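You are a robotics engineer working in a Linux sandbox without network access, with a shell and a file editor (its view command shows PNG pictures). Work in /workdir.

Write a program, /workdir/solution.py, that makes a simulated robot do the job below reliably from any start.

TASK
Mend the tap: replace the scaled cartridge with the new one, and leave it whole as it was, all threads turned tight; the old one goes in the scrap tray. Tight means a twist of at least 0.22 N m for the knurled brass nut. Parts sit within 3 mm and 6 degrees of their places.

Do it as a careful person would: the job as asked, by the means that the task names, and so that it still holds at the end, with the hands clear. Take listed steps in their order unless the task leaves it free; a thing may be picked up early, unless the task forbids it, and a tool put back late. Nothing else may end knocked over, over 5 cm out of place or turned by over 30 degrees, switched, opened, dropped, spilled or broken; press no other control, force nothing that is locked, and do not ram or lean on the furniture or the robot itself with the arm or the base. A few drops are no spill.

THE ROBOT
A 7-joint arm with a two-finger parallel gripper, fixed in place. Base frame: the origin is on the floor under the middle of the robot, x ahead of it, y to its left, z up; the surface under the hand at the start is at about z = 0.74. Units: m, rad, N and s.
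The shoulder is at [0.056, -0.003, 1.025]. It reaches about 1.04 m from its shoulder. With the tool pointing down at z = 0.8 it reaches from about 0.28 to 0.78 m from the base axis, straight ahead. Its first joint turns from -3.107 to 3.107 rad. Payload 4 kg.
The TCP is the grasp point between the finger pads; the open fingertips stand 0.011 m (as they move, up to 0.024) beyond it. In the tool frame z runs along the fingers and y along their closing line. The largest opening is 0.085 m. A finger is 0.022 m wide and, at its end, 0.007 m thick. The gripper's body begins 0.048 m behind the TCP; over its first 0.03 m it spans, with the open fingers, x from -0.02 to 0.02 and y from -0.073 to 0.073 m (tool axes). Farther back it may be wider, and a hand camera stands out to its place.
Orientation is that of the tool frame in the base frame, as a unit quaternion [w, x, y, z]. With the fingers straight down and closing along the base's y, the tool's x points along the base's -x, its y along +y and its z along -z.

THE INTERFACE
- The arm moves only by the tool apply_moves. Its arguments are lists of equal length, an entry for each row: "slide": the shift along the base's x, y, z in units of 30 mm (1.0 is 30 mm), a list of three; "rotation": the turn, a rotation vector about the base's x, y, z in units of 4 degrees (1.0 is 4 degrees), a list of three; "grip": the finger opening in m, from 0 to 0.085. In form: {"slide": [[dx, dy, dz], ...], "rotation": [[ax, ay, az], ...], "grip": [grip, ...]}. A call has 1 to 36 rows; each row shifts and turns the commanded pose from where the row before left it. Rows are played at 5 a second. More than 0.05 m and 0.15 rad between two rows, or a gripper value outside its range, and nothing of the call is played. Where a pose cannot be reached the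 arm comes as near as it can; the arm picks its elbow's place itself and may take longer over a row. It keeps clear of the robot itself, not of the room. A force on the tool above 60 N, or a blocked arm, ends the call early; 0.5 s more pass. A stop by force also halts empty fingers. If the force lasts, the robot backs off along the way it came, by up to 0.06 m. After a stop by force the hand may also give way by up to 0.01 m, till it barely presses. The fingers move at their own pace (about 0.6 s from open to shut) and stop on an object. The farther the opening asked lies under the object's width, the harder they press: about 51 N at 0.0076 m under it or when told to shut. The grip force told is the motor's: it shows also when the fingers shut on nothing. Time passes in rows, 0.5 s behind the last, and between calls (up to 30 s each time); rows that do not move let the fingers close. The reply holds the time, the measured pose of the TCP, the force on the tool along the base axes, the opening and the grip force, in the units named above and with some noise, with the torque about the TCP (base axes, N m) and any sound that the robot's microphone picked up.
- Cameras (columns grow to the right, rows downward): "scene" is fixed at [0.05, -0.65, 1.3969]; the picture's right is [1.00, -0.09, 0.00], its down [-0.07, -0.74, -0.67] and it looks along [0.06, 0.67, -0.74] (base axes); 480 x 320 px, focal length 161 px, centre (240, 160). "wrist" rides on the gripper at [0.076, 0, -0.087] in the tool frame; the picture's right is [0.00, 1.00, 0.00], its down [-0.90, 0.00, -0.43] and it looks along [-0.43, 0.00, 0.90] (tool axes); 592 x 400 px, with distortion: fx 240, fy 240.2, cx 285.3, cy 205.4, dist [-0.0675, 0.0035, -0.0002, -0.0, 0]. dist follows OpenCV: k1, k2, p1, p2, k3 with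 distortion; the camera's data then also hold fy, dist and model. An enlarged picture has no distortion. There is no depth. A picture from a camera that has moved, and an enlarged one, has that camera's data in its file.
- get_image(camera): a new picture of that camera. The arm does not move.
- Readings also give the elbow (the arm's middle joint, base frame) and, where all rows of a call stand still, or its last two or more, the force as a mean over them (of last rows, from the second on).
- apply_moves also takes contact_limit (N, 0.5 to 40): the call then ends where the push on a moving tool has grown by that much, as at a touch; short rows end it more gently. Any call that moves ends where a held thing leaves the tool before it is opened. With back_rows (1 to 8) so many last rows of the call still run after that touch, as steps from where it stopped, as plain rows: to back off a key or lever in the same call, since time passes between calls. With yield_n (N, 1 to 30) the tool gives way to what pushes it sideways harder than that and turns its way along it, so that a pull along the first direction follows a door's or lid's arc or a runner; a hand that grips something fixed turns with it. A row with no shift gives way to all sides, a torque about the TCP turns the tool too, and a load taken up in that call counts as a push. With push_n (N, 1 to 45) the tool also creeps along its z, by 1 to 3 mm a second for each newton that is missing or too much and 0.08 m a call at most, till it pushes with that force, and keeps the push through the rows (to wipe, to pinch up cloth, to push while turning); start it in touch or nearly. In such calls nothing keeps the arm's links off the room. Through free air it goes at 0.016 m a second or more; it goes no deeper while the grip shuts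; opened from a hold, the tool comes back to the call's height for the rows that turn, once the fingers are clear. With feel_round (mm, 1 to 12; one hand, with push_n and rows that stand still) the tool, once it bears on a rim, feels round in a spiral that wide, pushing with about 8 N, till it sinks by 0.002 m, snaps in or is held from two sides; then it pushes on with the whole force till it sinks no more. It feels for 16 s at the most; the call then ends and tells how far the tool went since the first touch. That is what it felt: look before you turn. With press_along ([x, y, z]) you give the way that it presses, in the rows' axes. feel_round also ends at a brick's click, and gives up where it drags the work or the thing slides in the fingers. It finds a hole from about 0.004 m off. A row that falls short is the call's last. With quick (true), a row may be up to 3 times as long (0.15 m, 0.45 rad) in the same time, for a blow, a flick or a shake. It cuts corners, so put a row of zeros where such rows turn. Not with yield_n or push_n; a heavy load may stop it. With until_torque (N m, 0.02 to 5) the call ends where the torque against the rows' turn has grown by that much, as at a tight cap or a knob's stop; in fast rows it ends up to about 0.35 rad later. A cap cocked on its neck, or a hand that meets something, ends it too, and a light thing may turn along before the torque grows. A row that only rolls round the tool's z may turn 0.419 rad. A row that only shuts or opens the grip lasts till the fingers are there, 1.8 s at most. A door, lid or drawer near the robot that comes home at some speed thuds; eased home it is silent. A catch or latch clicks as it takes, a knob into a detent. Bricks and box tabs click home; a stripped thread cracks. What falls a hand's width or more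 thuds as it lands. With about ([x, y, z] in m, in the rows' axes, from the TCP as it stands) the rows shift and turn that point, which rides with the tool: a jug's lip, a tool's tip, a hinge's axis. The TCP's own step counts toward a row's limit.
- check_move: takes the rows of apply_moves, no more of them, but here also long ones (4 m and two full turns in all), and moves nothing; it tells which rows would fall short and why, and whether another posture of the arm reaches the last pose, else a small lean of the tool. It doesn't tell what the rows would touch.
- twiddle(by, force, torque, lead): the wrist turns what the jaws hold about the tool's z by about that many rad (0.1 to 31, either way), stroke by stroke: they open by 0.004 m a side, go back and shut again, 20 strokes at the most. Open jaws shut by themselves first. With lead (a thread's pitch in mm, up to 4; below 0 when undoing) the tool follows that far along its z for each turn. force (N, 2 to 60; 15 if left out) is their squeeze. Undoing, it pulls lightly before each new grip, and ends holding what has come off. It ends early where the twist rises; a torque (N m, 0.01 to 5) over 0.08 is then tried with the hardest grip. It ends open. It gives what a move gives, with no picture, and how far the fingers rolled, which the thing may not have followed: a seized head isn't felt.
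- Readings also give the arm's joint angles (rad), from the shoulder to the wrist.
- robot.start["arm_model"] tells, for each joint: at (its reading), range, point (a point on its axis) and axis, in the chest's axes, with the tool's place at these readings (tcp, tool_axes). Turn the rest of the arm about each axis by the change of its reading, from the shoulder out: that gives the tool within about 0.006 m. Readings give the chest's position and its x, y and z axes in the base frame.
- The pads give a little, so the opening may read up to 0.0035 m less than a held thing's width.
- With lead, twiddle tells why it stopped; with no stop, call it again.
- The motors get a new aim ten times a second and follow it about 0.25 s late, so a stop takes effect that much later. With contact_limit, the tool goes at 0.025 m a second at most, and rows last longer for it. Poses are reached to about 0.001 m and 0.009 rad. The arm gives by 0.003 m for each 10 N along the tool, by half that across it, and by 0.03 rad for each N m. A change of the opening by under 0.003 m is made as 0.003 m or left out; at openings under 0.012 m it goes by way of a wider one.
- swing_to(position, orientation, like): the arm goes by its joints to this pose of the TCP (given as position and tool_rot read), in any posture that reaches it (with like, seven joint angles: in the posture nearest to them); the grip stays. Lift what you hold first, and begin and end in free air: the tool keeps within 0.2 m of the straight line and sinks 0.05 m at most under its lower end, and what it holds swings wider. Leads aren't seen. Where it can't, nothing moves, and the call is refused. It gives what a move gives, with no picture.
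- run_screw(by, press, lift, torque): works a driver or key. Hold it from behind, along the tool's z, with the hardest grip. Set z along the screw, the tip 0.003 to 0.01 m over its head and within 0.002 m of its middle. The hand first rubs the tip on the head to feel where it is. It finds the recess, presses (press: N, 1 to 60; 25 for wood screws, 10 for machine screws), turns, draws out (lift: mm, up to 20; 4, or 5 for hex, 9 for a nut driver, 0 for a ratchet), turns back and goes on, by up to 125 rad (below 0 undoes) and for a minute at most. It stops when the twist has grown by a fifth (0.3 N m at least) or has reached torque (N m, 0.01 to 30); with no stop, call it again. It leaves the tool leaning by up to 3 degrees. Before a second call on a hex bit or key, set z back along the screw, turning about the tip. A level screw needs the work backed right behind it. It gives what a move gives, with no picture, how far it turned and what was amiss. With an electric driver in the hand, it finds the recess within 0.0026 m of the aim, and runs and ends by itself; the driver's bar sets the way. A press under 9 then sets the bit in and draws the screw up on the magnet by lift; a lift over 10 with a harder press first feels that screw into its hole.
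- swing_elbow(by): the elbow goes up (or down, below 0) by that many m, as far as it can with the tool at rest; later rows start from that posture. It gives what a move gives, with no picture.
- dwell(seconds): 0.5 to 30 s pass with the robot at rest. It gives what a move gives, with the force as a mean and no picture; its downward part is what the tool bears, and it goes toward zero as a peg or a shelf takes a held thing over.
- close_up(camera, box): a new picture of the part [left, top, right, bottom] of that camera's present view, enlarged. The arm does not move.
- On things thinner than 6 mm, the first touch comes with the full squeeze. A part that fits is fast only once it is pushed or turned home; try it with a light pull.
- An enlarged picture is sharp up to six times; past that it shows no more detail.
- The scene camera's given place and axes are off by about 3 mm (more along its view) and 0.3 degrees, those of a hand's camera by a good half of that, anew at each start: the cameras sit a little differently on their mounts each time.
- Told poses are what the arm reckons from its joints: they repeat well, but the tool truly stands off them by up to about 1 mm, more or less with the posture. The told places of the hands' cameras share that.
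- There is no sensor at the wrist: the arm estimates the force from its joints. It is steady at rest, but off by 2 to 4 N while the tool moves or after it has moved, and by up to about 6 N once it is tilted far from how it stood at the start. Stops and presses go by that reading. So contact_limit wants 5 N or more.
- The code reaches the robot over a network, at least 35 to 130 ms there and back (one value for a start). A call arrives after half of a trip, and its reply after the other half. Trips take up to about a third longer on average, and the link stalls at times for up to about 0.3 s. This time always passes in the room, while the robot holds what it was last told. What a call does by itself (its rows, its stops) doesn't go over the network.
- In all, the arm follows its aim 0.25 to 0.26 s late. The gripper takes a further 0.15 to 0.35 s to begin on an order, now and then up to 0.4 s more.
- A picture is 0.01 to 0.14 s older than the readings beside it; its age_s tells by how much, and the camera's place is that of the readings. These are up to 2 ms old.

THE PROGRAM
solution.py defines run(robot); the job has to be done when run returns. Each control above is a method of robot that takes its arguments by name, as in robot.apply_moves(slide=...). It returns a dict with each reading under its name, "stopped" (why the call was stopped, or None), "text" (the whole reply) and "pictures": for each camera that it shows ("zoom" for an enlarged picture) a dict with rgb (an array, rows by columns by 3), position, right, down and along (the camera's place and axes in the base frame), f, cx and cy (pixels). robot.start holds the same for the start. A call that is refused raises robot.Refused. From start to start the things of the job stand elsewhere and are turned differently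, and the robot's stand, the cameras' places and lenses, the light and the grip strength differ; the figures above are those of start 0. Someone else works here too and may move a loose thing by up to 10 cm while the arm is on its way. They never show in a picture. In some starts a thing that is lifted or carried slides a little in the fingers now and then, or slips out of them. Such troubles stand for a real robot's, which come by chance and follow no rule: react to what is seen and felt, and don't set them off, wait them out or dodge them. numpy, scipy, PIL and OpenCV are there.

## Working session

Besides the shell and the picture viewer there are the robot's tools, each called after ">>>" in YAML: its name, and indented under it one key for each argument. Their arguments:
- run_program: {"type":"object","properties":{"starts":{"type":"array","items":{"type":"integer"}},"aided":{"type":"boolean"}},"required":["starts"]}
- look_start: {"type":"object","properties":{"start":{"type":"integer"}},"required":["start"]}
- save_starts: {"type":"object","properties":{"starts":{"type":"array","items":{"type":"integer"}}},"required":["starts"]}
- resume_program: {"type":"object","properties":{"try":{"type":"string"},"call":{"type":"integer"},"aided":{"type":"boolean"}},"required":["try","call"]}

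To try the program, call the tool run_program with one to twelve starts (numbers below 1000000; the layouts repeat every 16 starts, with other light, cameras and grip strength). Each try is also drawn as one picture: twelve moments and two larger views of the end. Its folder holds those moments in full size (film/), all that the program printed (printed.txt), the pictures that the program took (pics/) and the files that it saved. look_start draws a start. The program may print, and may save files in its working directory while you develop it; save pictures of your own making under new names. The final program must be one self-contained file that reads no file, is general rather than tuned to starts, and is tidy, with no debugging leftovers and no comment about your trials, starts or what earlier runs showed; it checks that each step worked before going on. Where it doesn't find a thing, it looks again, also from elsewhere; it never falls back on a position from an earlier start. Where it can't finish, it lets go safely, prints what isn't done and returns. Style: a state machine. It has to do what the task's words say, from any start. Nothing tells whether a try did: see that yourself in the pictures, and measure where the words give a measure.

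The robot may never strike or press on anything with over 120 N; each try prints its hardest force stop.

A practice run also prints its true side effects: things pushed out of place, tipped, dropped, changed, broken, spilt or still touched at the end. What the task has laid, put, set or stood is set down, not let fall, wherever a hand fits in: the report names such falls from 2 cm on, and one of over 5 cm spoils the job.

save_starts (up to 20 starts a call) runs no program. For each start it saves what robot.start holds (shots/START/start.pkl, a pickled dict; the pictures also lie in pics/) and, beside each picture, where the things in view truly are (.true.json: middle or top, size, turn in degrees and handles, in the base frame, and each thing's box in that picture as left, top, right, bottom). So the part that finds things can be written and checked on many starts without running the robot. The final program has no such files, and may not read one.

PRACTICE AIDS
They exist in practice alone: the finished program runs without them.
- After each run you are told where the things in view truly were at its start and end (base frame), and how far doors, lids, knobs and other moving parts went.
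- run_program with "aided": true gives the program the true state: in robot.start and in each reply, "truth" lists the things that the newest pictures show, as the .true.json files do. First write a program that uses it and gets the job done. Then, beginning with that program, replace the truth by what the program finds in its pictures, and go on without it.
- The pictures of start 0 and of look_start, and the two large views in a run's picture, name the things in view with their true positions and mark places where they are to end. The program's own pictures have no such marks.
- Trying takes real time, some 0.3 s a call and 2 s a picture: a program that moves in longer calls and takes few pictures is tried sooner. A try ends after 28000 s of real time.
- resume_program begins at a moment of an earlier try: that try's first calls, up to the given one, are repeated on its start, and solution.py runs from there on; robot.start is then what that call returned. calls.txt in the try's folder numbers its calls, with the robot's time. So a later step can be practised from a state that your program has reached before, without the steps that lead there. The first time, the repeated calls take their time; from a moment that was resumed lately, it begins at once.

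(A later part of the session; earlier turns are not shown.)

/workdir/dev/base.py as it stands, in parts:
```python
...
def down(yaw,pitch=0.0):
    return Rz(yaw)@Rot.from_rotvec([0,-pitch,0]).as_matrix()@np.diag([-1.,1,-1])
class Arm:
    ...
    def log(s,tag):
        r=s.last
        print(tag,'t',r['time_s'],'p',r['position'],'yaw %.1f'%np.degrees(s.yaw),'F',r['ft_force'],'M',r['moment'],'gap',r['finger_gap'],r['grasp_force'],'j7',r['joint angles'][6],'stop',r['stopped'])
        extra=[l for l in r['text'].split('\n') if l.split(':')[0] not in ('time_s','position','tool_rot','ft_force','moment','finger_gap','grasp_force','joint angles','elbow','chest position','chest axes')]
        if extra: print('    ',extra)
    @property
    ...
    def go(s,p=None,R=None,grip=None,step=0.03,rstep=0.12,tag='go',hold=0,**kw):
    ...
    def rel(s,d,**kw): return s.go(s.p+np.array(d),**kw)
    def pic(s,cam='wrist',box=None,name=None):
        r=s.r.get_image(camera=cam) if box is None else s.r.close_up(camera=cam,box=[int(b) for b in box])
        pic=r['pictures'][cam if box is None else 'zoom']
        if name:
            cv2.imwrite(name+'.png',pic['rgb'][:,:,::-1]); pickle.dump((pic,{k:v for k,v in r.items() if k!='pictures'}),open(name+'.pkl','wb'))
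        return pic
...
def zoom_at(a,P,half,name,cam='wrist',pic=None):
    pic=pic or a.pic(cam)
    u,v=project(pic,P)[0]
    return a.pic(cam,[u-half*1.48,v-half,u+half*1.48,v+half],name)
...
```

```bash
cd /workdir; ls runs/003_start0 runs/003_start0/*/; cat runs/003_start0/calls.txt | head -40
```

```text
runs/003_start0:
board.pkl
board.png
board2.pkl
board2.png
board2_z0.pkl
board2_z0.png
board2_z1.pkl
board2_z1.png
board2_z2.pkl
board2_z2.png
board2_z3.pkl
board2_z3.png
board_z.pkl
board_z.png
calls.txt
cart.pkl
cart.png
cart2.pkl
cart2.png
cart2_z.pkl
cart2_z.png
cart_z.pkl
cart_z.png
film
film.png
pics
printed.txt
side.pkl
side.png
side_z.pkl
side_z.png
solution.py
top.pkl
top.png
top_z.pkl
top_z.png

runs/003_start0/film/:
00_0s.png
01_0s.png
02_6s.png
03_6s.png
04_6s.png
05_11s.png
06_11s.png
07_16s.png
08_16s.png
09_16s.png
10_20s.png
11_20s.png

runs/003_start0/pics/:
000_scene.json
000_scene.png
000_wrist.json
000_wrist.png
002_wrist.json
002_wrist.png
003_zoom.json
003_zoom.png
004_wrist.json
004_wrist.png
006_wrist.json
006_wrist.png
007_zoom.json
007_zoom.png
008_zoom.json
008_zoom.png
009_zoom.json
009_zoom.png
010_zoom.json
010_zoom.png
013_wrist.json
013_wrist.png
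014_wrist.json
014_wrist.png
015_zoom.json
015_zoom.png
019_wrist.json
019_wrist.png
020_wrist.json
020_wrist.png
021_zoom.json
021_zoom.png
026_wrist.json
026_wrist.png
027_wrist.json
027_wrist.png
028_zoom.json
028_zoom.png
030_wrist.json
030_wrist.png
031_wrist.json
031_wrist.png
032_zoom.json
032_zoom.png
1 2.7 s apply_moves
2 2.8 s get_image
3 2.9 s close_up
4 3.0 s get_image
5 4.1 s apply_moves
6 4.2 s get_image
7 4.3 s close_up
8 4.3 s close_up
9 4.4 s close_up
10 4.5 s close_up
11 6.1 s apply_moves
12 6.1 s get_image
13 6.2 s get_image
14 6.3 s close_up
15 9.7 s apply_moves
16 11.4 s apply_moves
17 11.4 s get_image
18 11.5 s get_image
19 11.6 s close_up
20 13.1 s apply_moves
21 16.5 s apply_moves
22 17.7 s apply_moves
23 17.7 s get_image
24 17.8 s get_image
25 17.9 s close_up
26 19.8 s apply_moves
27 19.9 s get_image
28 20.0 s get_image
29 20.0 s close_up
```

View /workdir/runs/003_start0/board2.png

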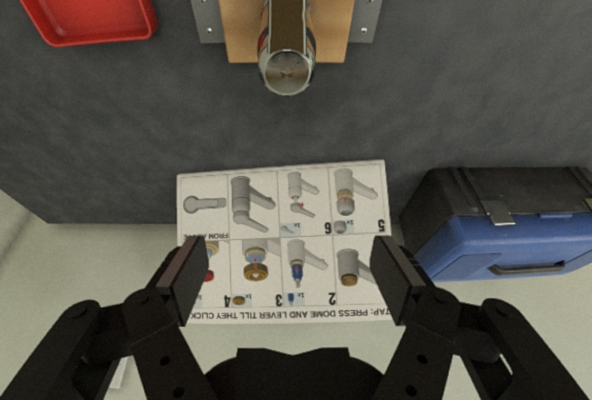

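View /workdir/runs/003_start0/board_z.png

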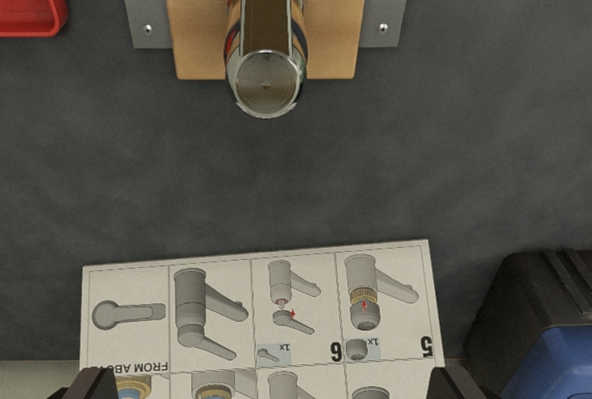

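View /workdir/runs/003_start0/side_z.png

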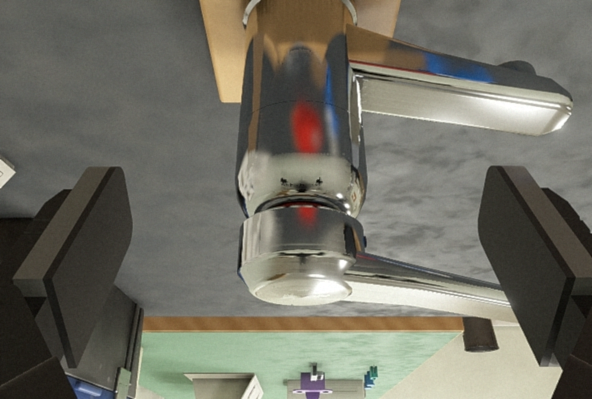

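View /workdir/runs/003_start0/cart2_z.png

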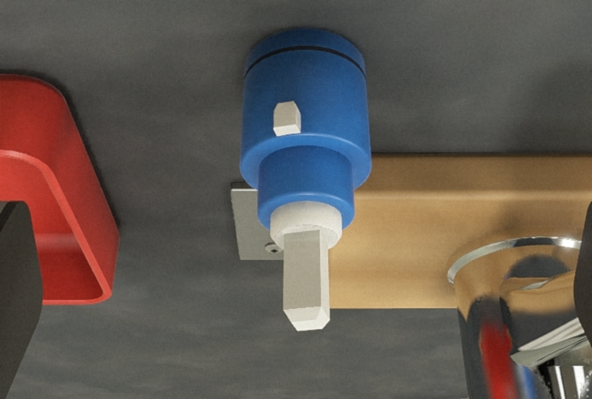

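```bash
cd /workdir; cat > dev/e1.py <<'E'
def run(robot):
    a=Arm(robot)
    T=np.array([0.453,-0.452,0.74]); C=np.array([0.323,-0.442,0.74])
    yaw=math.radians(-45)
    f=np.array([math.cos(yaw),math.sin(yaw),0]); l=np.array([-f[1],f[0],0])
    a.go(T+f*0.0+[0,0,0.36],down(yaw,0.4))
    a.go(T+f*0.07+[0,0,0.33],down(yaw,0.75))
    p=a.pic(name='board2'); 
    for i,b in enumerate([[150,50,300,151],[270,50,420,151],[150,130,300,231],[270,130,420,231],[150,190,300,291],[270,190,420,291]]):
        a.pic(box=b,name='board2_z%d'%i)
E
cat dev/base.py dev/e1.py > solution.py
```

```text
(no output)
```

>>> run_program:
  starts: [0]
  aided: true

```text
start 0: the program ran to its end; ended at 4 s after 9 calls; force stops 0; side effects: none; picture: runs/004_start0/film.png
truly, at the start (base frame, m): new cartridge middle [0.323, -0.442, 0.779], turned 59.0 degrees; chrome dome middle [0.453, -0.452, 0.848], turned -135.0 degrees; tap lever middle [0.429, -0.429, 0.886], turned -135.0 degrees; scrap tray top [0.264, -0.582, 0.744], turned -135.0 degrees
truly, at the end (base frame, m): new cartridge middle [0.323, -0.442, 0.779], turned 59.0 degrees; chrome dome middle [0.453, -0.452, 0.848], turned -135.0 degrees; tap lever middle [0.429, -0.429, 0.886], turned -135.0 degrees; scrap tray top [0.264, -0.582, 0.744], turned -135.0 degrees; leaflet middle [0.694, -0.707, 0.873], turned -129.0 degrees; scrap tray middle [0.264, -0.582, 0.755], turned -135.0 degrees
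go t 2.7 p [0.4534, -0.4522, 1.1003] yaw -45.1 F [0.3, -0.8, 0.0] M [-0.14, -0.01, -0.02] gap 0.0851 0.2 j7 -2.873 stop None
     ["joints allow a turn about the tool's z of: [0.175, -6.283]"]
go t 3.9 p [0.5014, -0.5011, 1.07] yaw -44.9 F [2.4, -0.4, -0.2] M [-0.16, 0.4, -0.05] gap 0.0851 0.0 j7 -2.532 stop None
     ["joints allow a turn about the tool's z of: [0.698, -6.283]"]
```

```bash
cd /workdir/runs/004_start0; python3 - <<'E'
from PIL import Image
im=Image.new('RGB',(592*2,400*3))
for i in range(6):
    im.paste(Image.open(f'board2_z{i}.png'),((i%2)*592,(i//2)*400))
im.rotate(180).save('/workdir/pics/board.png')
E
```

```text
(no output)
```

View /workdir/pics/board.png

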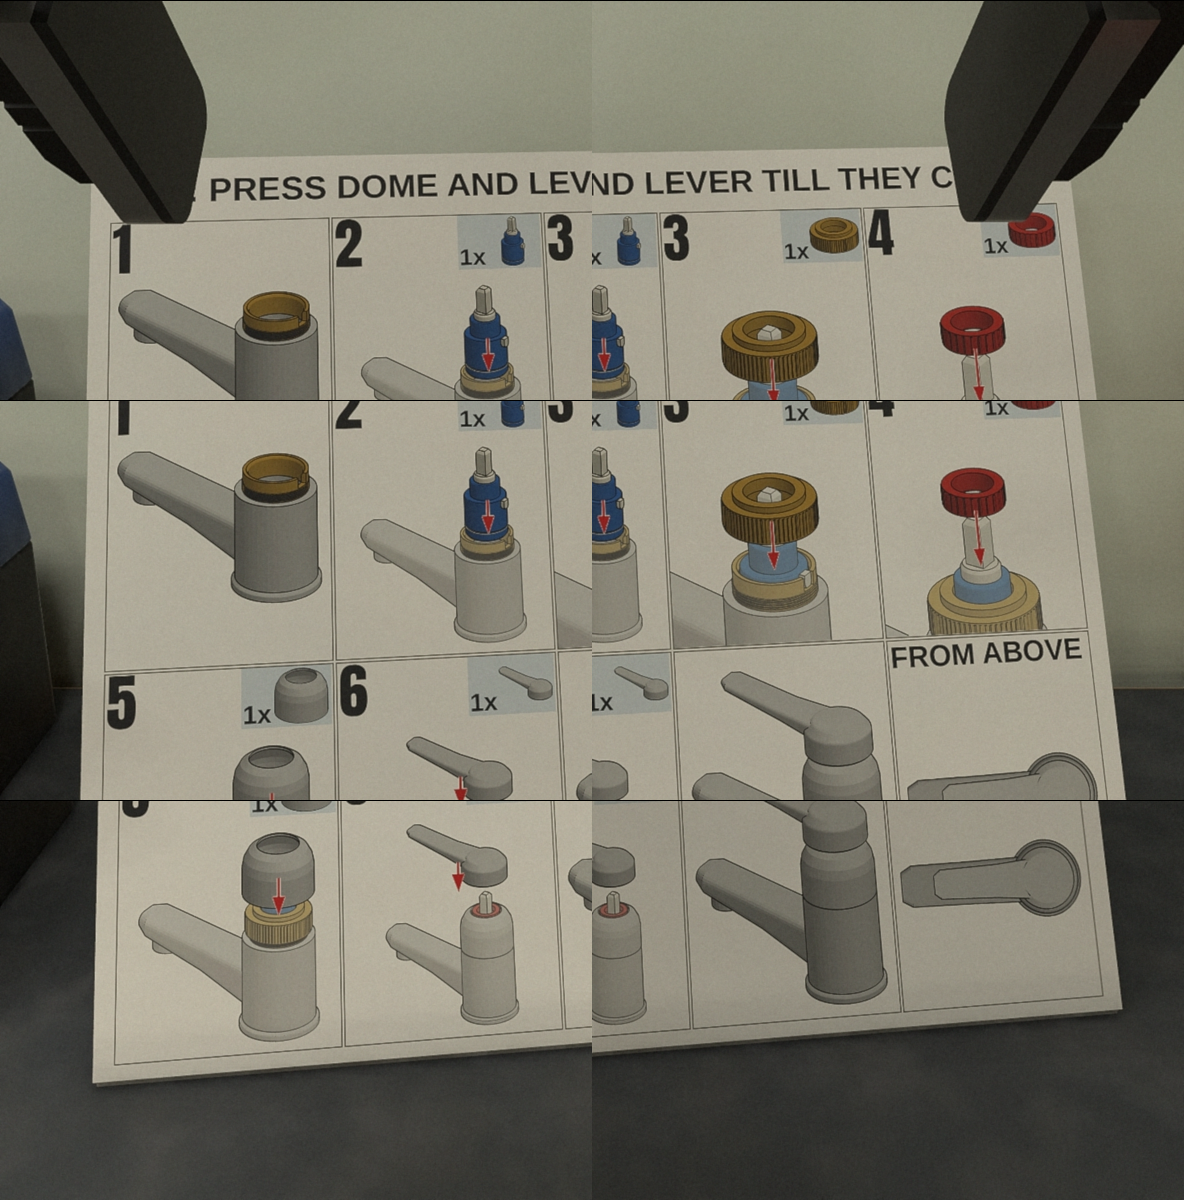

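```bash
cd /workdir; cat >> dev/base.py <<'E'
def tr(a):
    r=a.r.get_image(camera='wrist')
    for t in r.get('truth',[]):
        if 'tray' not in t['name'] and 'leaflet' not in t['name']: print('      T',t)
E
cat > dev/e1.py <<'E'
def run(robot):
    a=Arm(robot)
    T=np.array([0.4527,-0.4524,0.0])
    yaw=math.radians(135)
    f=np.array([1,-1,0])/2**.5; l=np.array([-f[1],f[0],0])
    Z=lambda z:np.array([0,0,z])
    a.go(T+Z(1.0),down(math.radians(45)))
    a.go(T+Z(0.95),down(yaw))
    a.go(T+Z(0.95),down(yaw))
    a.rel([0,0,0]); a.rel([0,0,0])
    a.pic(name='top'); zoom_at(a,T+Z(0.89),60,'top_z')
    a.go(T+Z(0.886),down(yaw),contact_limit=10)
    a.pic(name='g0')
    a.go(grip=0.0,hold=2)
    a.pic(name='g1')
    for i in range(6):
        a.rel([0,0,0.003],step=0.001,hold=2)
    a.rel([0,0,0.04],step=0.005)
    a.pic(name='g2'); tr(a)
    P=T-f*0.1+l*0.2
    a.go(P+Z(0.95))
    a.go(P+Z(0.77))
    a.go(P+Z(0.74),contact_limit=6)
    a.go(grip=0.085)
    a.go(P+Z(0.83)); a.pic(name='lever');tr(a)
    a.go(P+Z(0.95))
    a.go(T+Z(0.95)); a.go(T+Z(0.92)); a.pic(name='d0'); zoom_at(a,T+Z(0.86),60,'d0_z'); tr(a)
    a.go(T+Z(0.845),down(yaw),contact_limit=10)
    a.go(grip=0.0,hold=2)
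    for i in range(6):
        a.rel([0,0,0.003],step=0.001,hold=2)
    a.rel([0,0,0.06],step=0.005)
    a.pic(name='d2'); tr(a)
    P=T-f*0.1+l*0.3
    a.go(P+Z(0.95))
    a.go(P+Z(0.77))
    a.go(P+Z(0.74),contact_limit=6)
    a.go(grip=0.085)
    a.go(P+Z(0.83)); a.pic(name='dome');tr(a)
    a.go(P+Z(0.95))
    a.go(T+Z(0.95)); a.go(T+Z(0.91)); a.pic(name='r0'); zoom_at(a,T+Z(0.86),60,'r0_z'); tr(a)
E
cat dev/base.py dev/e1.py > solution.py
```

```text
(no output)
```

>>> run_program:
  starts: [0]
  aided: true

```text
start 0: the program ran to its end; ended at 74 s after 60 calls; force stops 0; side effects: none; picture: runs/005_start0/film.png
truly, at the start (base frame, m): new cartridge middle [0.323, -0.442, 0.779], turned 59.0 degrees; chrome dome middle [0.453, -0.452, 0.848], turned -135.0 degrees; tap lever middle [0.429, -0.429, 0.886], turned -135.0 degrees; scrap tray top [0.264, -0.582, 0.744], turned -135.0 degrees
truly, at the end (base frame, m): new cartridge middle [0.323, -0.442, 0.779], turned 59.0 degrees; red limit ring middle [0.452, -0.452, 0.863], turned 169.0 degrees; knurled brass nut middle [0.453, -0.452, 0.841], turned -135.0 degrees; chrome dome middle [0.594, -0.188, 0.759], turned -149.0 degrees; tap lever middle [0.501, -0.218, 0.757], turned -135.0 degrees; scaled cartridge middle [0.454, -0.454, 0.847], turned -135.0 degrees; scrap tray top [0.264, -0.582, 0.744], turned -135.0 degrees; scrap tray middle [0.264, -0.582, 0.755], turned -135.0 degrees; leaflet middle [0.694, -0.707, 0.873], turned -129.0 degrees
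'stops so far: 2']
      T {'name': 'new cartridge', 'centre': [0.323, -0.442, 0.779], 'size': [0.035, 0.038, 0.078], 'yaw': 59.0, 'tilt': 0, 'foot_top_z': [0.74, 0.818]}
      T {'name': 'red limit ring', 'centre': [0.452, -0.452, 0.863], 'size': [0.028, 0.027, 0.01], 'yaw': 169.0, 'tilt': 0, 'foot_top_z': [0.858, 0.867]}
      T {'name': 'knurled brass nut', 'centre': [0.453, -0.452, 0.841], 'size': [0.049, 0.049, 0.018], 'yaw': -135.0, 'tilt': 0, 'foot_top_z': [0.832, 0.851]}
      T {'name': 'chrome dome', 'centre': [0.594, -0.188, 0.759], 'size': [0.054, 0.054, 0.039], 'yaw': -149.0, 'tilt': 0, 'foot_top_z': [0.74, 0.779]}
      T {'name': 'tap lever', 'centre': [0.501, -0.218, 0.757], 'size': [0.047, 0.113, 0.033], 'yaw': -135.0, 'tilt': 0, 'foot_top_z': [0.74, 0.773]}
      T {'name': 'scaled cartridge', 'centre': [0.454, -0.454, 0.847], 'size': [0.035, 0.038, 0.078], 'yaw': -135.0, 'tilt': 0, 'foot_top_z': [0.808, 0.886]}
go t 70.2 p [0.5934, -0.1695, 0.9503] yaw 136.8 F [1.8, -0.4, -1.2] M [0.13, 0.48, -0.17] gap 0.0847 0.1 j7 -0.569 stop None
     ["joints allow a turn about the tool's z of: [2.967, -4.014]", 'stops so far: 2']
go t 73.0 p [0.4528, -0.4524, 0.9503] yaw 136.8 F [1.5, 0.2, 0.9] M [0.02, 0.37, -0.09] gap 0.0847 0.1 j7 -0.031 stop None
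     ["joints allow a turn about the tool's z of: [3.491, -3.491]", 'stops so far: 2']
go t 73.9 p [0.4522, -0.453, 0.9101] yaw 136.8 F [1.2, -2.0, 2.6] M [0.1, 0.11, -0.15] gap 0.0847 0.1 j7 -0.052 stop None
     ["joints allow a turn about the tool's z of: [3.491, -3.491]", 'stops so far: 2']
      T {'name': 'new cartridge', 'centre': [0.323, -0.442, 0.779], 'size': [0.035, 0.038, 0.078], 'yaw': 59.0, 'tilt': 0, 'foot_top_z': [0.74, 0.818]}
      T {'name': 'red limit ring', 'centre': [0.452, -0.452, 0.863], 'size': [0.028, 0.027, 0.01], 'yaw': 169.0, 'tilt': 0, 'foot_top_z': [0.858, 0.867]}
      T {'name': 'knurled brass nut', 'centre': [0.453, -0.452, 0.841], 'size': [0.049, 0.049, 0.018], 'yaw': -135.0, 'tilt': 0, 'foot_top_z': [0.832, 0.851]}
      T {'name': 'chrome dome', 'centre': [0.594, -0.188, 0.759], 'size': [0.054, 0.054, 0.039], 'yaw': -149.0, 'tilt': 0, 'foot_top_z': [0.74, 0.779]}
      T {'name': 'tap lever', 'centre': [0.501, -0.218, 0.757], 'size': [0.047, 0.113, 0.033], 'yaw': -135.0, 'tilt': 0, 'foot_top_z': [0.74, 0.773]}
      T {'name': 'scaled cartridge', 'centre': [0.454, -0.454, 0.847], 'size': [0.035, 0.038, 0.078], 'yaw': -135.0, 'tilt': 0, 'foot_top_z': [0.808, 0.886]}
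```

```bash
cd /workdir; sed -i "s/if extra: print('    ',extra)/extra=[e for e in extra if not e.startswith(('joints allow','stops so far'))]\n        if extra: print('    ',extra)/" dev/base.py; grep -v "joints allow.*\]\"\]$" runs/005_start0/printed.txt | cut -c1-220 | head -90; cat > dev/mont.py <<'E'
import sys
from PIL import Image, ImageDraw
def mont(files,out,cols=3,size=(592,400)):
    rows=(len(files)+cols-1)//cols
    im=Image.new('RGB',(size[0]*cols,size[1]*rows))
    for i,f in enumerate(files):
        x=Image.open(f).convert('RGB'); x.thumbnail(size); ImageDraw.Draw(x).text((3,3),f.split('/')[-1],fill=(255,255,0)); im.paste(x,((i%cols)*size[0],(i//cols)*size[1]))
    im.save(out)
if __name__=='__main__':
    d=sys.argv[1]; n=sys.argv[2:]
    mont([f'{d}/{x}.png' for x in n],'/workdir/pics/m.png',cols=3 if len(n)>4 else 2)
E
python3 dev/mont.py runs/005_start0 top_z g1 g2 lever d0_z d2 dome r0 r0_z
```

```text
go t 3.1 p [0.4531, -0.4523, 1.0] yaw 45.0 F [1.7, -1.1, 0.0] M [0.05, 0.15, -0.22] gap 0.0851 0.2 j7 -1.419 stop None
go t 6.5 p [0.4523, -0.4527, 0.9495] yaw 135.1 F [0.2, -2.8, 0.8] M [0.25, 0.11, -0.05] gap 0.0851 0.0 j7 0.017 stop None
go t 7.3 p [0.4522, -0.4528, 0.9494] yaw 135.0 F [0.2, -3.0, 0.7] M [0.28, 0.12, -0.03] gap 0.0851 0.2 j7 0.016 stop None
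go t 8.0 p [0.4522, -0.4528, 0.9496] yaw 135.0 F [0.1, -2.9, 0.8] M [0.27, 0.1, -0.04] gap 0.0851 0.0 j7 0.016 stop None
go t 8.8 p [0.4522, -0.4528, 0.9495] yaw 135.0 F [0.1, -3.0, 0.7] M [0.29, 0.11, -0.04] gap 0.0851 0.1 j7 0.016 stop None
go t 12.1 p [0.4533, -0.4519, 0.8866] yaw 135.0 F [-0.3, -0.3, 0.9] M [-0.03, -0.14, -0.08] gap 0.0851 0.1 j7 -0.007 stop None
go t 14.0 p [0.4525, -0.4526, 0.8867] yaw 135.0 F [-2.5, -0.6, 2.1] M [-0.35, 0.11, -0.05] gap 0.0464 48.6 j7 -0.007 stop None
go t 15.8 p [0.4525, -0.4526, 0.8867] yaw 135.0 F [-1.2, -2.2, -2.3] M [-0.33, 0.09, -0.06] gap 0.0464 48.2 j7 -0.007 stop None
go t 17.6 p [0.4525, -0.4526, 0.8867] yaw 135.0 F [0.6, -4.1, -8.1] M [-0.35, 0.08, -0.07] gap 0.0464 48.7 j7 -0.007 stop None
go t 19.3 p [0.4525, -0.4526, 0.8868] yaw 134.8 F [1.8, -5.6, -12.5] M [-0.33, 0.07, -0.06] gap 0.0464 48.5 j7 -0.005 stop None
go t 21.1 p [0.4525, -0.4526, 0.8868] yaw 134.9 F [3.0, -6.8, -16.7] M [-0.33, 0.1, -0.06] gap 0.0464 49.1 j7 -0.005 stop None
go t 22.8 p [0.4525, -0.4526, 0.8868] yaw 134.9 F [4.0, -7.7, -21.0] M [-0.34, 0.11, -0.06] gap 0.0464 48.2 j7 -0.005 stop None
go t 24.8 p [0.4532, -0.4519, 0.9049] yaw 135.0 F [-0.4, -1.5, -1.5] M [-0.07, -0.04, -0.04] gap 0.0464 49.4 j7 0.0 stop None
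     ['mean force: [-0.41, -1.51, -1.56]', "joints allow a turn about the tool's z of: [3.491, -3.491]", 'heard: pop']
go t 27.1 p [0.4529, -0.4522, 0.945] yaw 135.0 F [-0.3, -2.2, -1.2] M [0.35, -0.02, -0.01] gap 0.0464 48.9 j7 0.007 stop None
      T {'name': 'new cartridge', 'centre': [0.323, -0.442, 0.779], 'size': [0.035, 0.038, 0.078], 'yaw': 59.0, 'tilt': 0, 'foot_top_z': [0.74, 0.818]}
      T {'name': 'red limit ring', 'centre': [0.453, -0.452, 0.863], 'size': [0.028, 0.027, 0.01], 'yaw': -135.0, 'tilt': 0, 'foot_top_z': [0.858, 0.867]}
      T {'name': 'knurled brass nut', 'centre': [0.453, -0.452, 0.841], 'size': [0.049, 0.049, 0.018], 'yaw': -135.0, 'tilt': 0, 'foot_top_z': [0.832, 0.851]}
      T {'name': 'chrome dome', 'centre': [0.453, -0.452, 0.848], 'size': [0.054, 0.054, 0.039], 'yaw': -135.0, 'tilt': 0, 'foot_top_z': [0.828, 0.867]}
      T {'name': 'tap lever', 'centre': [0.43, -0.429, 0.944], 'size': [0.047, 0.113, 0.033], 'yaw': -135.0, 'tilt': 1, 'foot_top_z': [0.926, 0.962]}
      T {'name': 'scaled cartridge', 'centre': [0.454, -0.454, 0.847], 'size': [0.035, 0.038, 0.078], 'yaw': -135.0, 'tilt': 0, 'foot_top_z': [0.808, 0.886]}
go t 29.4 p [0.5231, -0.2405, 0.9504] yaw 134.8 F [-0.1, -1.4, -1.6] M [0.18, 0.02, -0.09] gap 0.0464 48.9 j7 -0.379 stop None
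go t 31.4 p [0.5237, -0.2404, 0.7693] yaw 135.0 F [0.2, -2.1, 0.3] M [0.23, 0.16, 0.06] gap 0.0464 48.7 j7 -0.415 stop None
go t 32.6 p [0.5235, -0.2403, 0.7617] yaw 135.0 F [-1.2, -0.7, 2.2] M [0.12, -0.14, 0.13] gap 0.0464 49.7 j7 -0.415 stop stopped in row 1: the force on the tool changed by as much as was asked; the commanded pose now lie
     ["joints allow a turn about the tool's z of: [3.491, -4.189]", "stopped in row 1: the force on the tool changed by as much as was asked; the commanded pose now lies on the row's line, as far along as the tool got"]
go t 34.0 p [0.5235, -0.2403, 0.7617] yaw 135.0 F [-1.0, -1.0, 1.9] M [0.16, -0.18, 0.13] gap 0.0847 0.2 j7 -0.415 stop None
go t 35.1 p [0.5236, -0.24, 0.8302] yaw 135.0 F [0.5, -0.1, 0.1] M [-0.04, 0.18, -0.12] gap 0.0847 0.0 j7 -0.398 stop None
      T {'name': 'new cartridge', 'centre': [0.323, -0.442, 0.779], 'size': [0.035, 0.038, 0.078], 'yaw': 59.0, 'tilt': 0, 'foot_top_z': [0.74, 0.818]}
      T {'name': 'chrome dome', 'centre': [0.453, -0.452, 0.848], 'size': [0.054, 0.054, 0.039], 'yaw': -135.0, 'tilt': 0, 'foot_top_z': [0.828, 0.867]}
      T {'name': 'tap lever', 'centre': [0.501, -0.218, 0.757], 'size': [0.047, 0.113, 0.033], 'yaw': -135.0, 'tilt': 0, 'foot_top_z': [0.74, 0.773]}
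go t 36.6 p [0.5234, -0.2402, 0.9503] yaw 135.0 F [0.6, 0.4, 0.4] M [-0.11, 0.12, -0.14] gap 0.0847 0.0 j7 -0.37 stop None
go t 38.8 p [0.453, -0.4527, 0.9504] yaw 135.0 F [1.1, -2.1, 1.2] M [0.08, 0.3, 0.02] gap 0.0847 0.0 j7 0.021 stop None
go t 39.7 p [0.4528, -0.452, 0.9194] yaw 134.8 F [1.1, 0.4, 0.7] M [-0.25, 0.17, 0.01] gap 0.0847 0.1 j7 0.017 stop None
      T {'name': 'new cartridge', 'centre': [0.323, -0.442, 0.779], 'size': [0.035, 0.038, 0.078], 'yaw': 59.0, 'tilt': 0, 'foot_top_z': [0.74, 0.818]}
      T {'name': 'red limit ring', 'centre': [0.453, -0.452, 0.863], 'size': [0.028, 0.027, 0.01], 'yaw': -135.0, 'tilt': 0, 'foot_top_z': [0.858, 0.867]}
      T {'name': 'knurled brass nut', 'centre': [0.453, -0.452, 0.841], 'size': [0.049, 0.049, 0.018], 'yaw': -135.0, 'tilt': 0, 'foot_top_z': [0.832, 0.851]}
      T {'name': 'chrome dome', 'centre': [0.453, -0.452, 0.848], 'size': [0.054, 0.054, 0.039], 'yaw': -135.0, 'tilt': 0, 'foot_top_z': [0.828, 0.867]}
      T {'name': 'tap lever', 'centre': [0.501, -0.218, 0.757], 'size': [0.047, 0.113, 0.033], 'yaw': -135.0, 'tilt': 0, 'foot_top_z': [0.74, 0.773]}
      T {'name': 'scaled cartridge', 'centre': [0.454, -0.454, 0.847], 'size': [0.035, 0.038, 0.078], 'yaw': -135.0, 'tilt': 0, 'foot_top_z': [0.808, 0.886]}
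go t 43.5 p [0.4529, -0.4516, 0.8449] yaw 135.3 F [1.2, 0.2, 0.5] M [-0.14, 0.23, -0.02] gap 0.0847 0.0 j7 0.017 stop None
go t 45.8 p [0.4525, -0.4526, 0.8448] yaw 135.3 F [0.6, -0.5, 1.0] M [0.19, 0.01, 0.28] gap 0.0539 50.7 j7 0.017 stop None
go t 47.6 p [0.4525, -0.4526, 0.8449] yaw 135.3 F [1.1, -1.2, -6.4] M [0.2, -0.02, 0.28] gap 0.0539 51.0 j7 0.017 stop None
go t 49.3 p [0.4524, -0.4525, 0.845] yaw 135.3 F [1.5, -1.8, -13.2] M [0.18, -0.03, 0.27] gap 0.0539 51.0 j7 0.017 stop None
go t 51.1 p [0.4524, -0.4525, 0.8451] yaw 135.3 F [2.5, -3.4, -17.8] M [0.29, -0.17, 0.13] gap 0.0539 50.1 j7 0.017 stop None
go t 52.9 p [0.4524, -0.4525, 0.8452] yaw 135.3 F [3.8, -4.6, -20.9] M [0.17, -0.15, 0.13] gap 0.0539 50.6 j7 0.017 stop None
go t 54.6 p [0.4524, -0.4526, 0.8452] yaw 135.3 F [6.0, -5.9, -22.0] M [-0.29, 0.22, -0.11] gap 0.0539 50.1 j7 0.019 stop None
go t 56.4 p [0.4525, -0.4526, 0.8452] yaw 135.3 F [6.6, -7.7, -22.4] M [-0.01, -0.11, 0.08] gap 0.0539 50.8 j7 0.019 stop None
go t 60.0 p [0.4528, -0.4531, 0.8456] yaw 135.4 F [2.1, -1.6, -5.6] M [0.0, 0.1, 0.01] gap 0.0539 50.6 j7 0.033 stop stopped in row 13: the arm was blocked (hand on something outside); the commanded pose is now the measu
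     ["joints allow a turn about the tool's z of: [3.491, -3.491]", 'stops so far: 1', 'stopped in row 13: the arm was blocked (hand on something outside); the commanded pose is now the measured one']
      T {'name': 'new cartridge', 'centre': [0.323, -0.442, 0.779], 'size': [0.035, 0.038, 0.078], 'yaw': 59.0, 'tilt': 0, 'foot_top_z': [0.74, 0.818]}
      T {'name': 'red limit ring', 'centre': [0.453, -0.452, 0.863], 'size': [0.028, 0.027, 0.01], 'yaw': -135.0, 'tilt': 0, 'foot_top_z': [0.858, 0.867]}
      T {'name': 'knurled brass nut', 'centre': [0.453, -0.452, 0.841], 'size': [0.049, 0.049, 0.018], 'yaw': -135.0, 'tilt': 0, 'foot_top_z': [0.832, 0.851]}
      T {'name': 'chrome dome', 'centre': [0.453, -0.452, 0.848], 'size': [0.054, 0.054, 0.039], 'yaw': -135.0, 'tilt': 0, 'foot_top_z': [0.828, 0.867]}
      T {'name': 'tap lever', 'centre': [0.501, -0.218, 0.757], 'size': [0.047, 0.113, 0.033], 'yaw': -135.0, 'tilt': 0, 'foot_top_z': [0.74, 0.773]}
      T {'name': 'scaled cartridge', 'centre': [0.454, -0.454, 0.847], 'size': [0.035, 0.038, 0.078], 'yaw': -135.0, 'tilt': 0, 'foot_top_z': [0.808, 0.886]}
go t 61.8 p [0.4639, -0.417, 0.8891] yaw 137.7 F [6.6, 6.8, -5.0] M [0.52, -0.51, 0.23] gap 0.0537 45.1 j7 -0.129 stop stopped in row 6: the arm was blocked; the commanded pose is now the measured one
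     ["joints allow a turn about the tool's z of: [3.665, -3.665]", 'heard: pop', 'stops so far: 2', 'stopped in row 6: the arm was blocked; the commanded pose is now the measured one']
go t 64.6 p [0.5838, -0.1777, 0.769] yaw 136.8 F [-0.8, -1.0, -0.4] M [0.08, 0.01, -0.12] gap 0.0537 43.8 j7 -0.635 stop None
     ["joints allow a turn about the tool's z of: [3.142, -4.189]", 'stops so far: 2']
go t 65.8 p [0.5864, -0.1763, 0.7661] yaw 136.7 F [2.2, -2.0, -0.3] M [0.18, 0.36, -0.36] gap 0.0537 44.0 j7 -0.637 stop stopped in row 1: the force on the tool changed by as much as was asked; the commanded pose now lie
     ["joints allow a turn about the tool's z of: [3.142, -4.189]", 'stops so far: 2', "stopped in row 1: the force on the tool changed by as much as was asked; the commanded pose now lies on the row's line, as far along
go t 67.2 p [0.586, -0.1766, 0.7659] yaw 136.7 F [2.5, -0.7, 1.7] M [0.07, 0.34, -0.28] gap 0.0847 0.0 j7 -0.637 stop None
     ['mean force: [2.03, -1.46, 1.25]', "joints allow a turn about the tool's z of: [3.142, -4.189]", 'stops so far: 2']
go t 68.5 p [0.5945, -0.1695, 0.8296] yaw 136.9 F [2.2, -1.0, 0.7] M [0.02, 0.35, -0.13] gap 0.0847 0.1 j7 -0.621 stop None
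     ["joints allow a turn about the tool's z of: [3.142, -4.189]", 'stops so far: 2']
      T {'name': 'new cartridge', 'centre': [0.323, -0.442, 0.779], 'size': [0.035, 0.038, 0.078], 'yaw': 59.0, 'tilt': 0, 'foot_top_z': [0.74, 0.818]}
      T {'name': 'red limit ring', 'centre': [0.452, -0.452, 0.863], 'size': [0.028, 0.027, 0.01], 'yaw': 169.0, 'tilt': 0, 'foot_top_z': [0.858, 0.867]}
      T {'name': 'knurled brass nut', 'centre': [0.453, -0.452, 0.841], 'size': [0.049, 0.049, 0.018], 'yaw': -135.0, 'tilt': 0, 'foot_top_z': [0.832, 0.851]}
      T {'name': 'chrome dome', 'centre': [0.594, -0.188, 0.759], 'size': [0.054, 0.054, 0.039], 'yaw': -149.0, 'tilt': 0, 'foot_top_z': [0.74, 0.779]}
      T {'name': 'tap lever', 'centre': [0.501, -0.218, 0.757], 'size': [0.047, 0.113, 0.033], 'yaw': -135.0, 'tilt': 0, 'foot_top_z': [0.74, 0.773]}
      T {'name': 'scaled cartridge', 'centre': [0.454, -0.454, 0.847], 'size': [0.035, 0.038, 0.078], 'yaw': -135.0, 'tilt': 0, 'foot_top_z': [0.808, 0.886]}
go t 70.2 p [0.5934, -0.1695, 0.9503] yaw 136.8 F [1.8, -0.4, -1.2] M [0.13, 0.48, -0.17] gap 0.0847 0.1 j7 -0.569 stop None
     ["joints allow a turn about the tool's z of: [2.967, -4.014]", 'stops so far: 2']
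go t 73.0 p [0.4528, -0.4524, 0.9503] yaw 136.8 F [1.5, 0.2, 0.9] M [0.02, 0.37, -0.09] gap 0.0847 0.1 j7 -0.031 stop None
     ["joints allow a turn about the tool's z of: [3.491, -3.491]", 'stops so far: 2']
go t 73.9 p [0.4522, -0.453, 0.9101] yaw 136.8 F [1.2, -2.0, 2.6] M [0.1, 0.11, -0.15] gap 0.0847 0.1 j7 -0.052 stop None
     ["joints allow a turn about the tool's z of: [3.491, -3.491]", 'stops so far: 2']
      T {'name': 'new cartridge', 'centre': [0.323, -0.442, 0.779], 'size': [0.035, 0.038, 0.078], 'yaw': 59.0, 'tilt': 0, 'foot_top_z': [0.74, 0.818]}
      T {'name': 'red limit ring', 'centre': [0.452, -0.452, 0.863], 'size': [0.028, 0.027, 0.01], 'yaw': 169.0, 'tilt': 0, 'foot_top_z': [0.858, 0.867]}
      T {'name': 'knurled brass nut', 'centre': [0.453, -0.452, 0.841], 'size': [0.049, 0.049, 0.018], 'yaw': -135.0, 'tilt': 0, 'foot_top_z': [0.832, 0.851]}
      T {'name': 'chrome dome', 'centre': [0.594, -0.188, 0.759], 'size': [0.054, 0.054, 0.039], 'yaw': -149.0, 'tilt': 0, 'foot_top_z': [0.74, 0.779]}
      T {'name': 'tap lever', 'centre': [0.501, -0.218, 0.757], 'size': [0.047, 0.113, 0.033], 'yaw': -135.0, 'tilt': 0, 'foot_top_z': [0.74, 0.773]}
      T {'name': 'scaled cartridge', 'centre': [0.454, -0.454, 0.847], 'size': [0.035, 0.038, 0.078], 'yaw': -135.0, 'tilt': 0, 'foot_top_z': [0.808, 0.886]}
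```

View /workdir/pics/m.png

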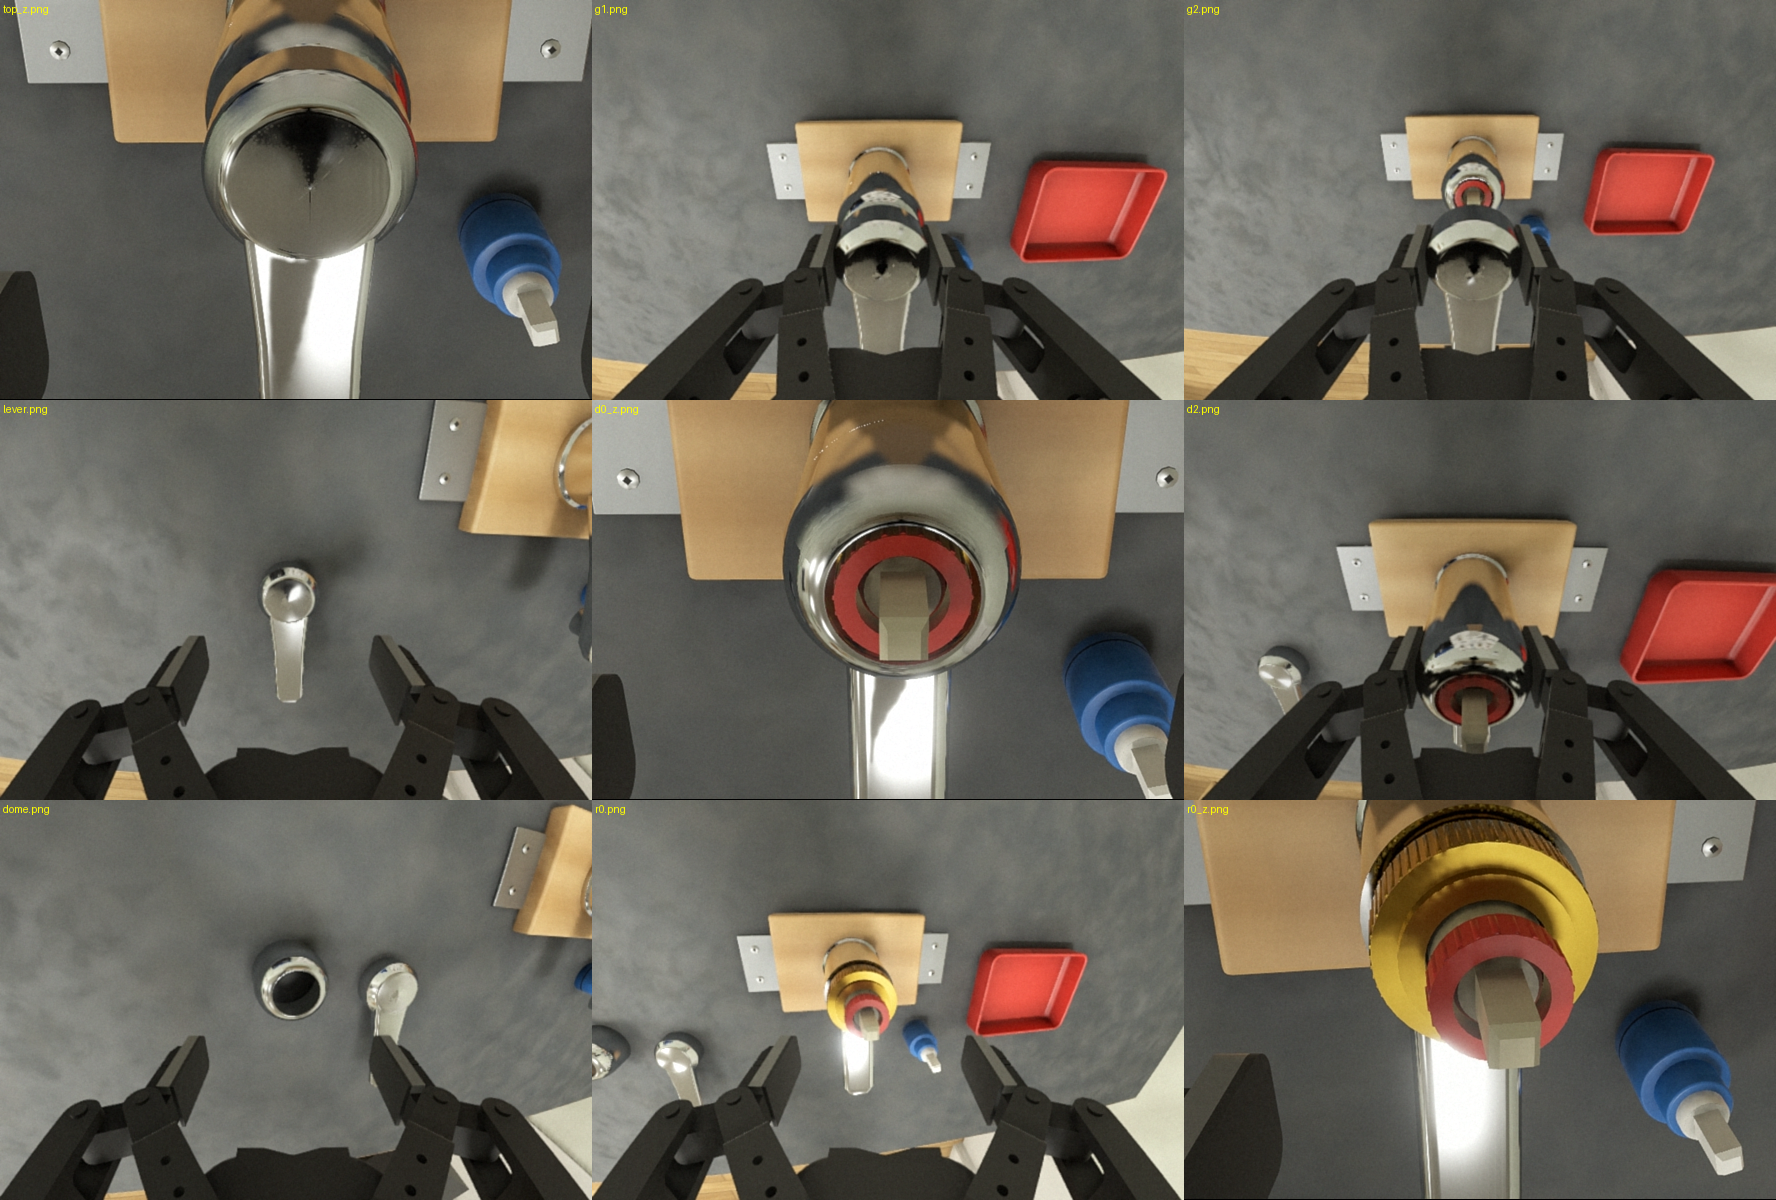

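```bash
cd /workdir; cat > dev/base.py <<'E'
import numpy as np, cv2, math, pickle
from scipy.spatial.transform import Rotation as Rot
rad=math.radians
def R_of(r):
    w,x,y,z=r['tool_rot']; return Rot.from_quat([x,y,z,w]).as_matrix()
def Rz(a): return Rot.from_rotvec([0,0,a]).as_matrix()
def down(yaw,pitch=0.0):
    return Rz(yaw)@Rot.from_rotvec([0,-pitch,0]).as_matrix()@np.diag([-1.,1,-1])
def Z(z): return np.array([0,0,z])
def tip(g): return 0.011+0.057*(math.sqrt(1-(g/0.114-0.087)**2)-0.7525)
STD=('time_s','position','tool_rot','ft_force','moment','finger_gap','grasp_force','joint angles','elbow','chest position','chest axes','mean force','stops so far',"joints allow a turn about the tool's z of")
class Arm:
    def __init__(s,robot):
        s.r=robot; s.last=robot.start; s.grip=0.085 if s.last['grasp_force']<3 else 0.0; s.sync()
    def sync(s): s.cp=s.p; s.cR=s.R
    @property
    def p(s): return np.array(s.last['position'])
    @property
    def R(s): return R_of(s.last)
    def log(s,tag):
        r=s.last
        extra=[l[:230] for l in r['text'].split('\n') if l.split(':')[0] not in STD]
        tilt=np.degrees(s.R[:2,2])
        print(tag,'%.0fs'%r['time_s'],'p %.1f %.1f %.1f'%tuple(s.p*1e3),'e %.1f %.1f %.1f'%tuple((s.cp-s.p)*1e3),'yaw %.1f tl %.1f %.1f'%(np.degrees(s.yaw),*tilt),'F',*r['ft_force'],'M',*r['moment'],'g %.1f'%(r['finger_gap']*1e3),r['grasp_force'],*extra)
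    @property
    def yaw(s):
        y=s.R[:,1]; return math.atan2(-y[0],y[1])
    def go(s,p=None,R=None,grip=None,step=0.03,rstep=0.12,tag=None,hold=0,**kw):
        p=s.cp if p is None else np.array(p,float); R=s.cR if R is None else R
        if grip is not None: s.grip=grip
        d=p-s.cp; w=Rot.from_matrix(R@s.cR.T).as_rotvec()
        n=max(1,int(np.ceil(max(np.linalg.norm(d)/step,np.linalg.norm(w)/rstep))))
        rows=[(d/n,w/n)]*n+[(np.zeros(3),np.zeros(3))]*hold
        for i in range(0,len(rows),36):
            c=rows[i:i+36]
            s.last=s.r.apply_moves(slide=[list(a/0.03) for a,b in c],rotation=[list(b/math.radians(4)) for a,b in c],grip=[s.grip]*len(c),**kw)
            if s.last['stopped']: break
        s.cp,s.cR=p,R
        if s.last['stopped'] or 'push_n' in kw or 'yield_n' in kw:
            if 'on the row' in s.last['text'] and np.linalg.norm(d)>0:
                u=d/np.linalg.norm(d); s.cp=p+u*((s.p-p)@u)
            else: s.sync()
        if tag or s.last['stopped']: s.log(tag or 'stop')
        return s.last
    def rel(s,d,**kw): return s.go(s.cp+np.array(d),**kw)
    def call(s,name,**kw):
        s.last=getattr(s.r,name)(**kw); s.sync(); s.log(name); return s.last
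    def pic(s,cam='wrist',box=None,name=None):
        r=s.r.get_image(camera=cam) if box is None else s.r.close_up(camera=cam,box=[int(b) for b in box])
        pic=r['pictures'][cam if box is None else 'zoom']
        if name:
            cv2.imwrite(name+'.png',pic['rgb'][:,:,::-1]); pickle.dump((pic,{k:v for k,v in r.items() if k!='pictures'},s.last['position'],s.last['tool_rot']),open(name+'.pkl','wb'))
        return pic
def project(pic,P):
    d=np.atleast_2d(P)-pic['position']; z=d@pic['along']; x=d@pic['right']/z; y=d@pic['down']/z
    if 'dist' in pic:
        k1,k2,p1,p2,k3=pic['dist']; r2=x*x+y*y; g=1+k1*r2+k2*r2**2+k3*r2**3
        x,y=x*g+2*p1*x*y+p2*(r2+2*x*x),y*g+p1*(r2+2*y*y)+2*p2*x*y
    return np.stack([pic['cx']+pic['f']*x,pic['cy']+pic.get('fy',pic['f'])*y],-1)
def zoom_at(a,P,half,name,cam='wrist',pic=None):
    pic=pic or a.pic(cam)
    u,v=project(pic,P)[0]
    return a.pic(cam,[u-half*1.48,v-half,u+half*1.48,v+half],name)
def tr(a,*names):
    r=a.r.get_image(camera='wrist')
    for t in r.get('truth',[]):
        if any(n in t['name'] for n in names): print('   T',t['name'],t['centre'],t['yaw'],t['tilt'],t['foot_top_z'])
E
cat > dev/e1.py <<'E'
def run(robot):
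    a=Arm(robot)
    T=np.array([0.4525,-0.4526,0.0])
    yaw=rad(135)
    f=np.array([1,-1,0])/2**.5; l=np.array([-f[1],f[0],0])
    def park(P,z,name):
        a.go(P+Z(0.96)); a.go(P+Z(z+0.01))
        a.go(P+Z(z-0.01),contact_limit=6,step=0.002)
        a.go(grip=0.085); a.rel(Z(0.06)); zoom_at(a,P+Z(0.755),60,name); tr(a,name)
        a.go(P+Z(0.96)); a.go(T+Z(0.96),down(yaw))
    a.go(T+Z(1.0),down(rad(45)))
    a.go(T+Z(0.95),down(yaw))
    a.go(T+Z(0.871+tip(0.047)))
    a.go(grip=0.0,hold=2,tag='grip')
    a.rel(Z(0.03),step=0.002,tag='pull')
    a.rel(Z(0.03),step=0.005)
    park(T-f*0.1+l*0.2,0.74+tip(0.047),'lever')
    a.go(T+Z(0.831+tip(0.054)))
    a.go(grip=0.0,hold=2,tag='grip')
    for i in range(7):
        a.rel([0,0,0.003],step=0.001,hold=2,tag='pull')
    a.go(T+Z(0.93),step=0.005)
    park(T-f*0.1+l*0.3,0.743+tip(0.054),'dome')
    a.go(T+Z(0.859+tip(0.028)),grip=0.05)
    a.go(grip=0.0,hold=2,tag='grip')
    for i in range(3):
        a.rel([0,0,0.003],step=0.001,hold=2,tag='pull')
    a.go(T+Z(0.93),step=0.005)
    zoom_at(a,a.p-Z(0.02),60,'ring_h')
    park(T-f*0.2+l*0.3,0.741+tip(0.028),'ring')
    a.go(T+Z(0.90)); zoom_at(a,T+Z(0.86),60,'nut0')
    a.go(T+Z(0.834+tip(0.049)),tag='nut')
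    for i in range(6):
        r=a.call('twiddle',by=-6.28,force=30,lead=-1.5)
        tr(a,'nut')
        if r['grasp_force']>5: break
    a.pic(name='nut1')
E
cat dev/base.py dev/e1.py > solution.py
```

```text
(no output)
```

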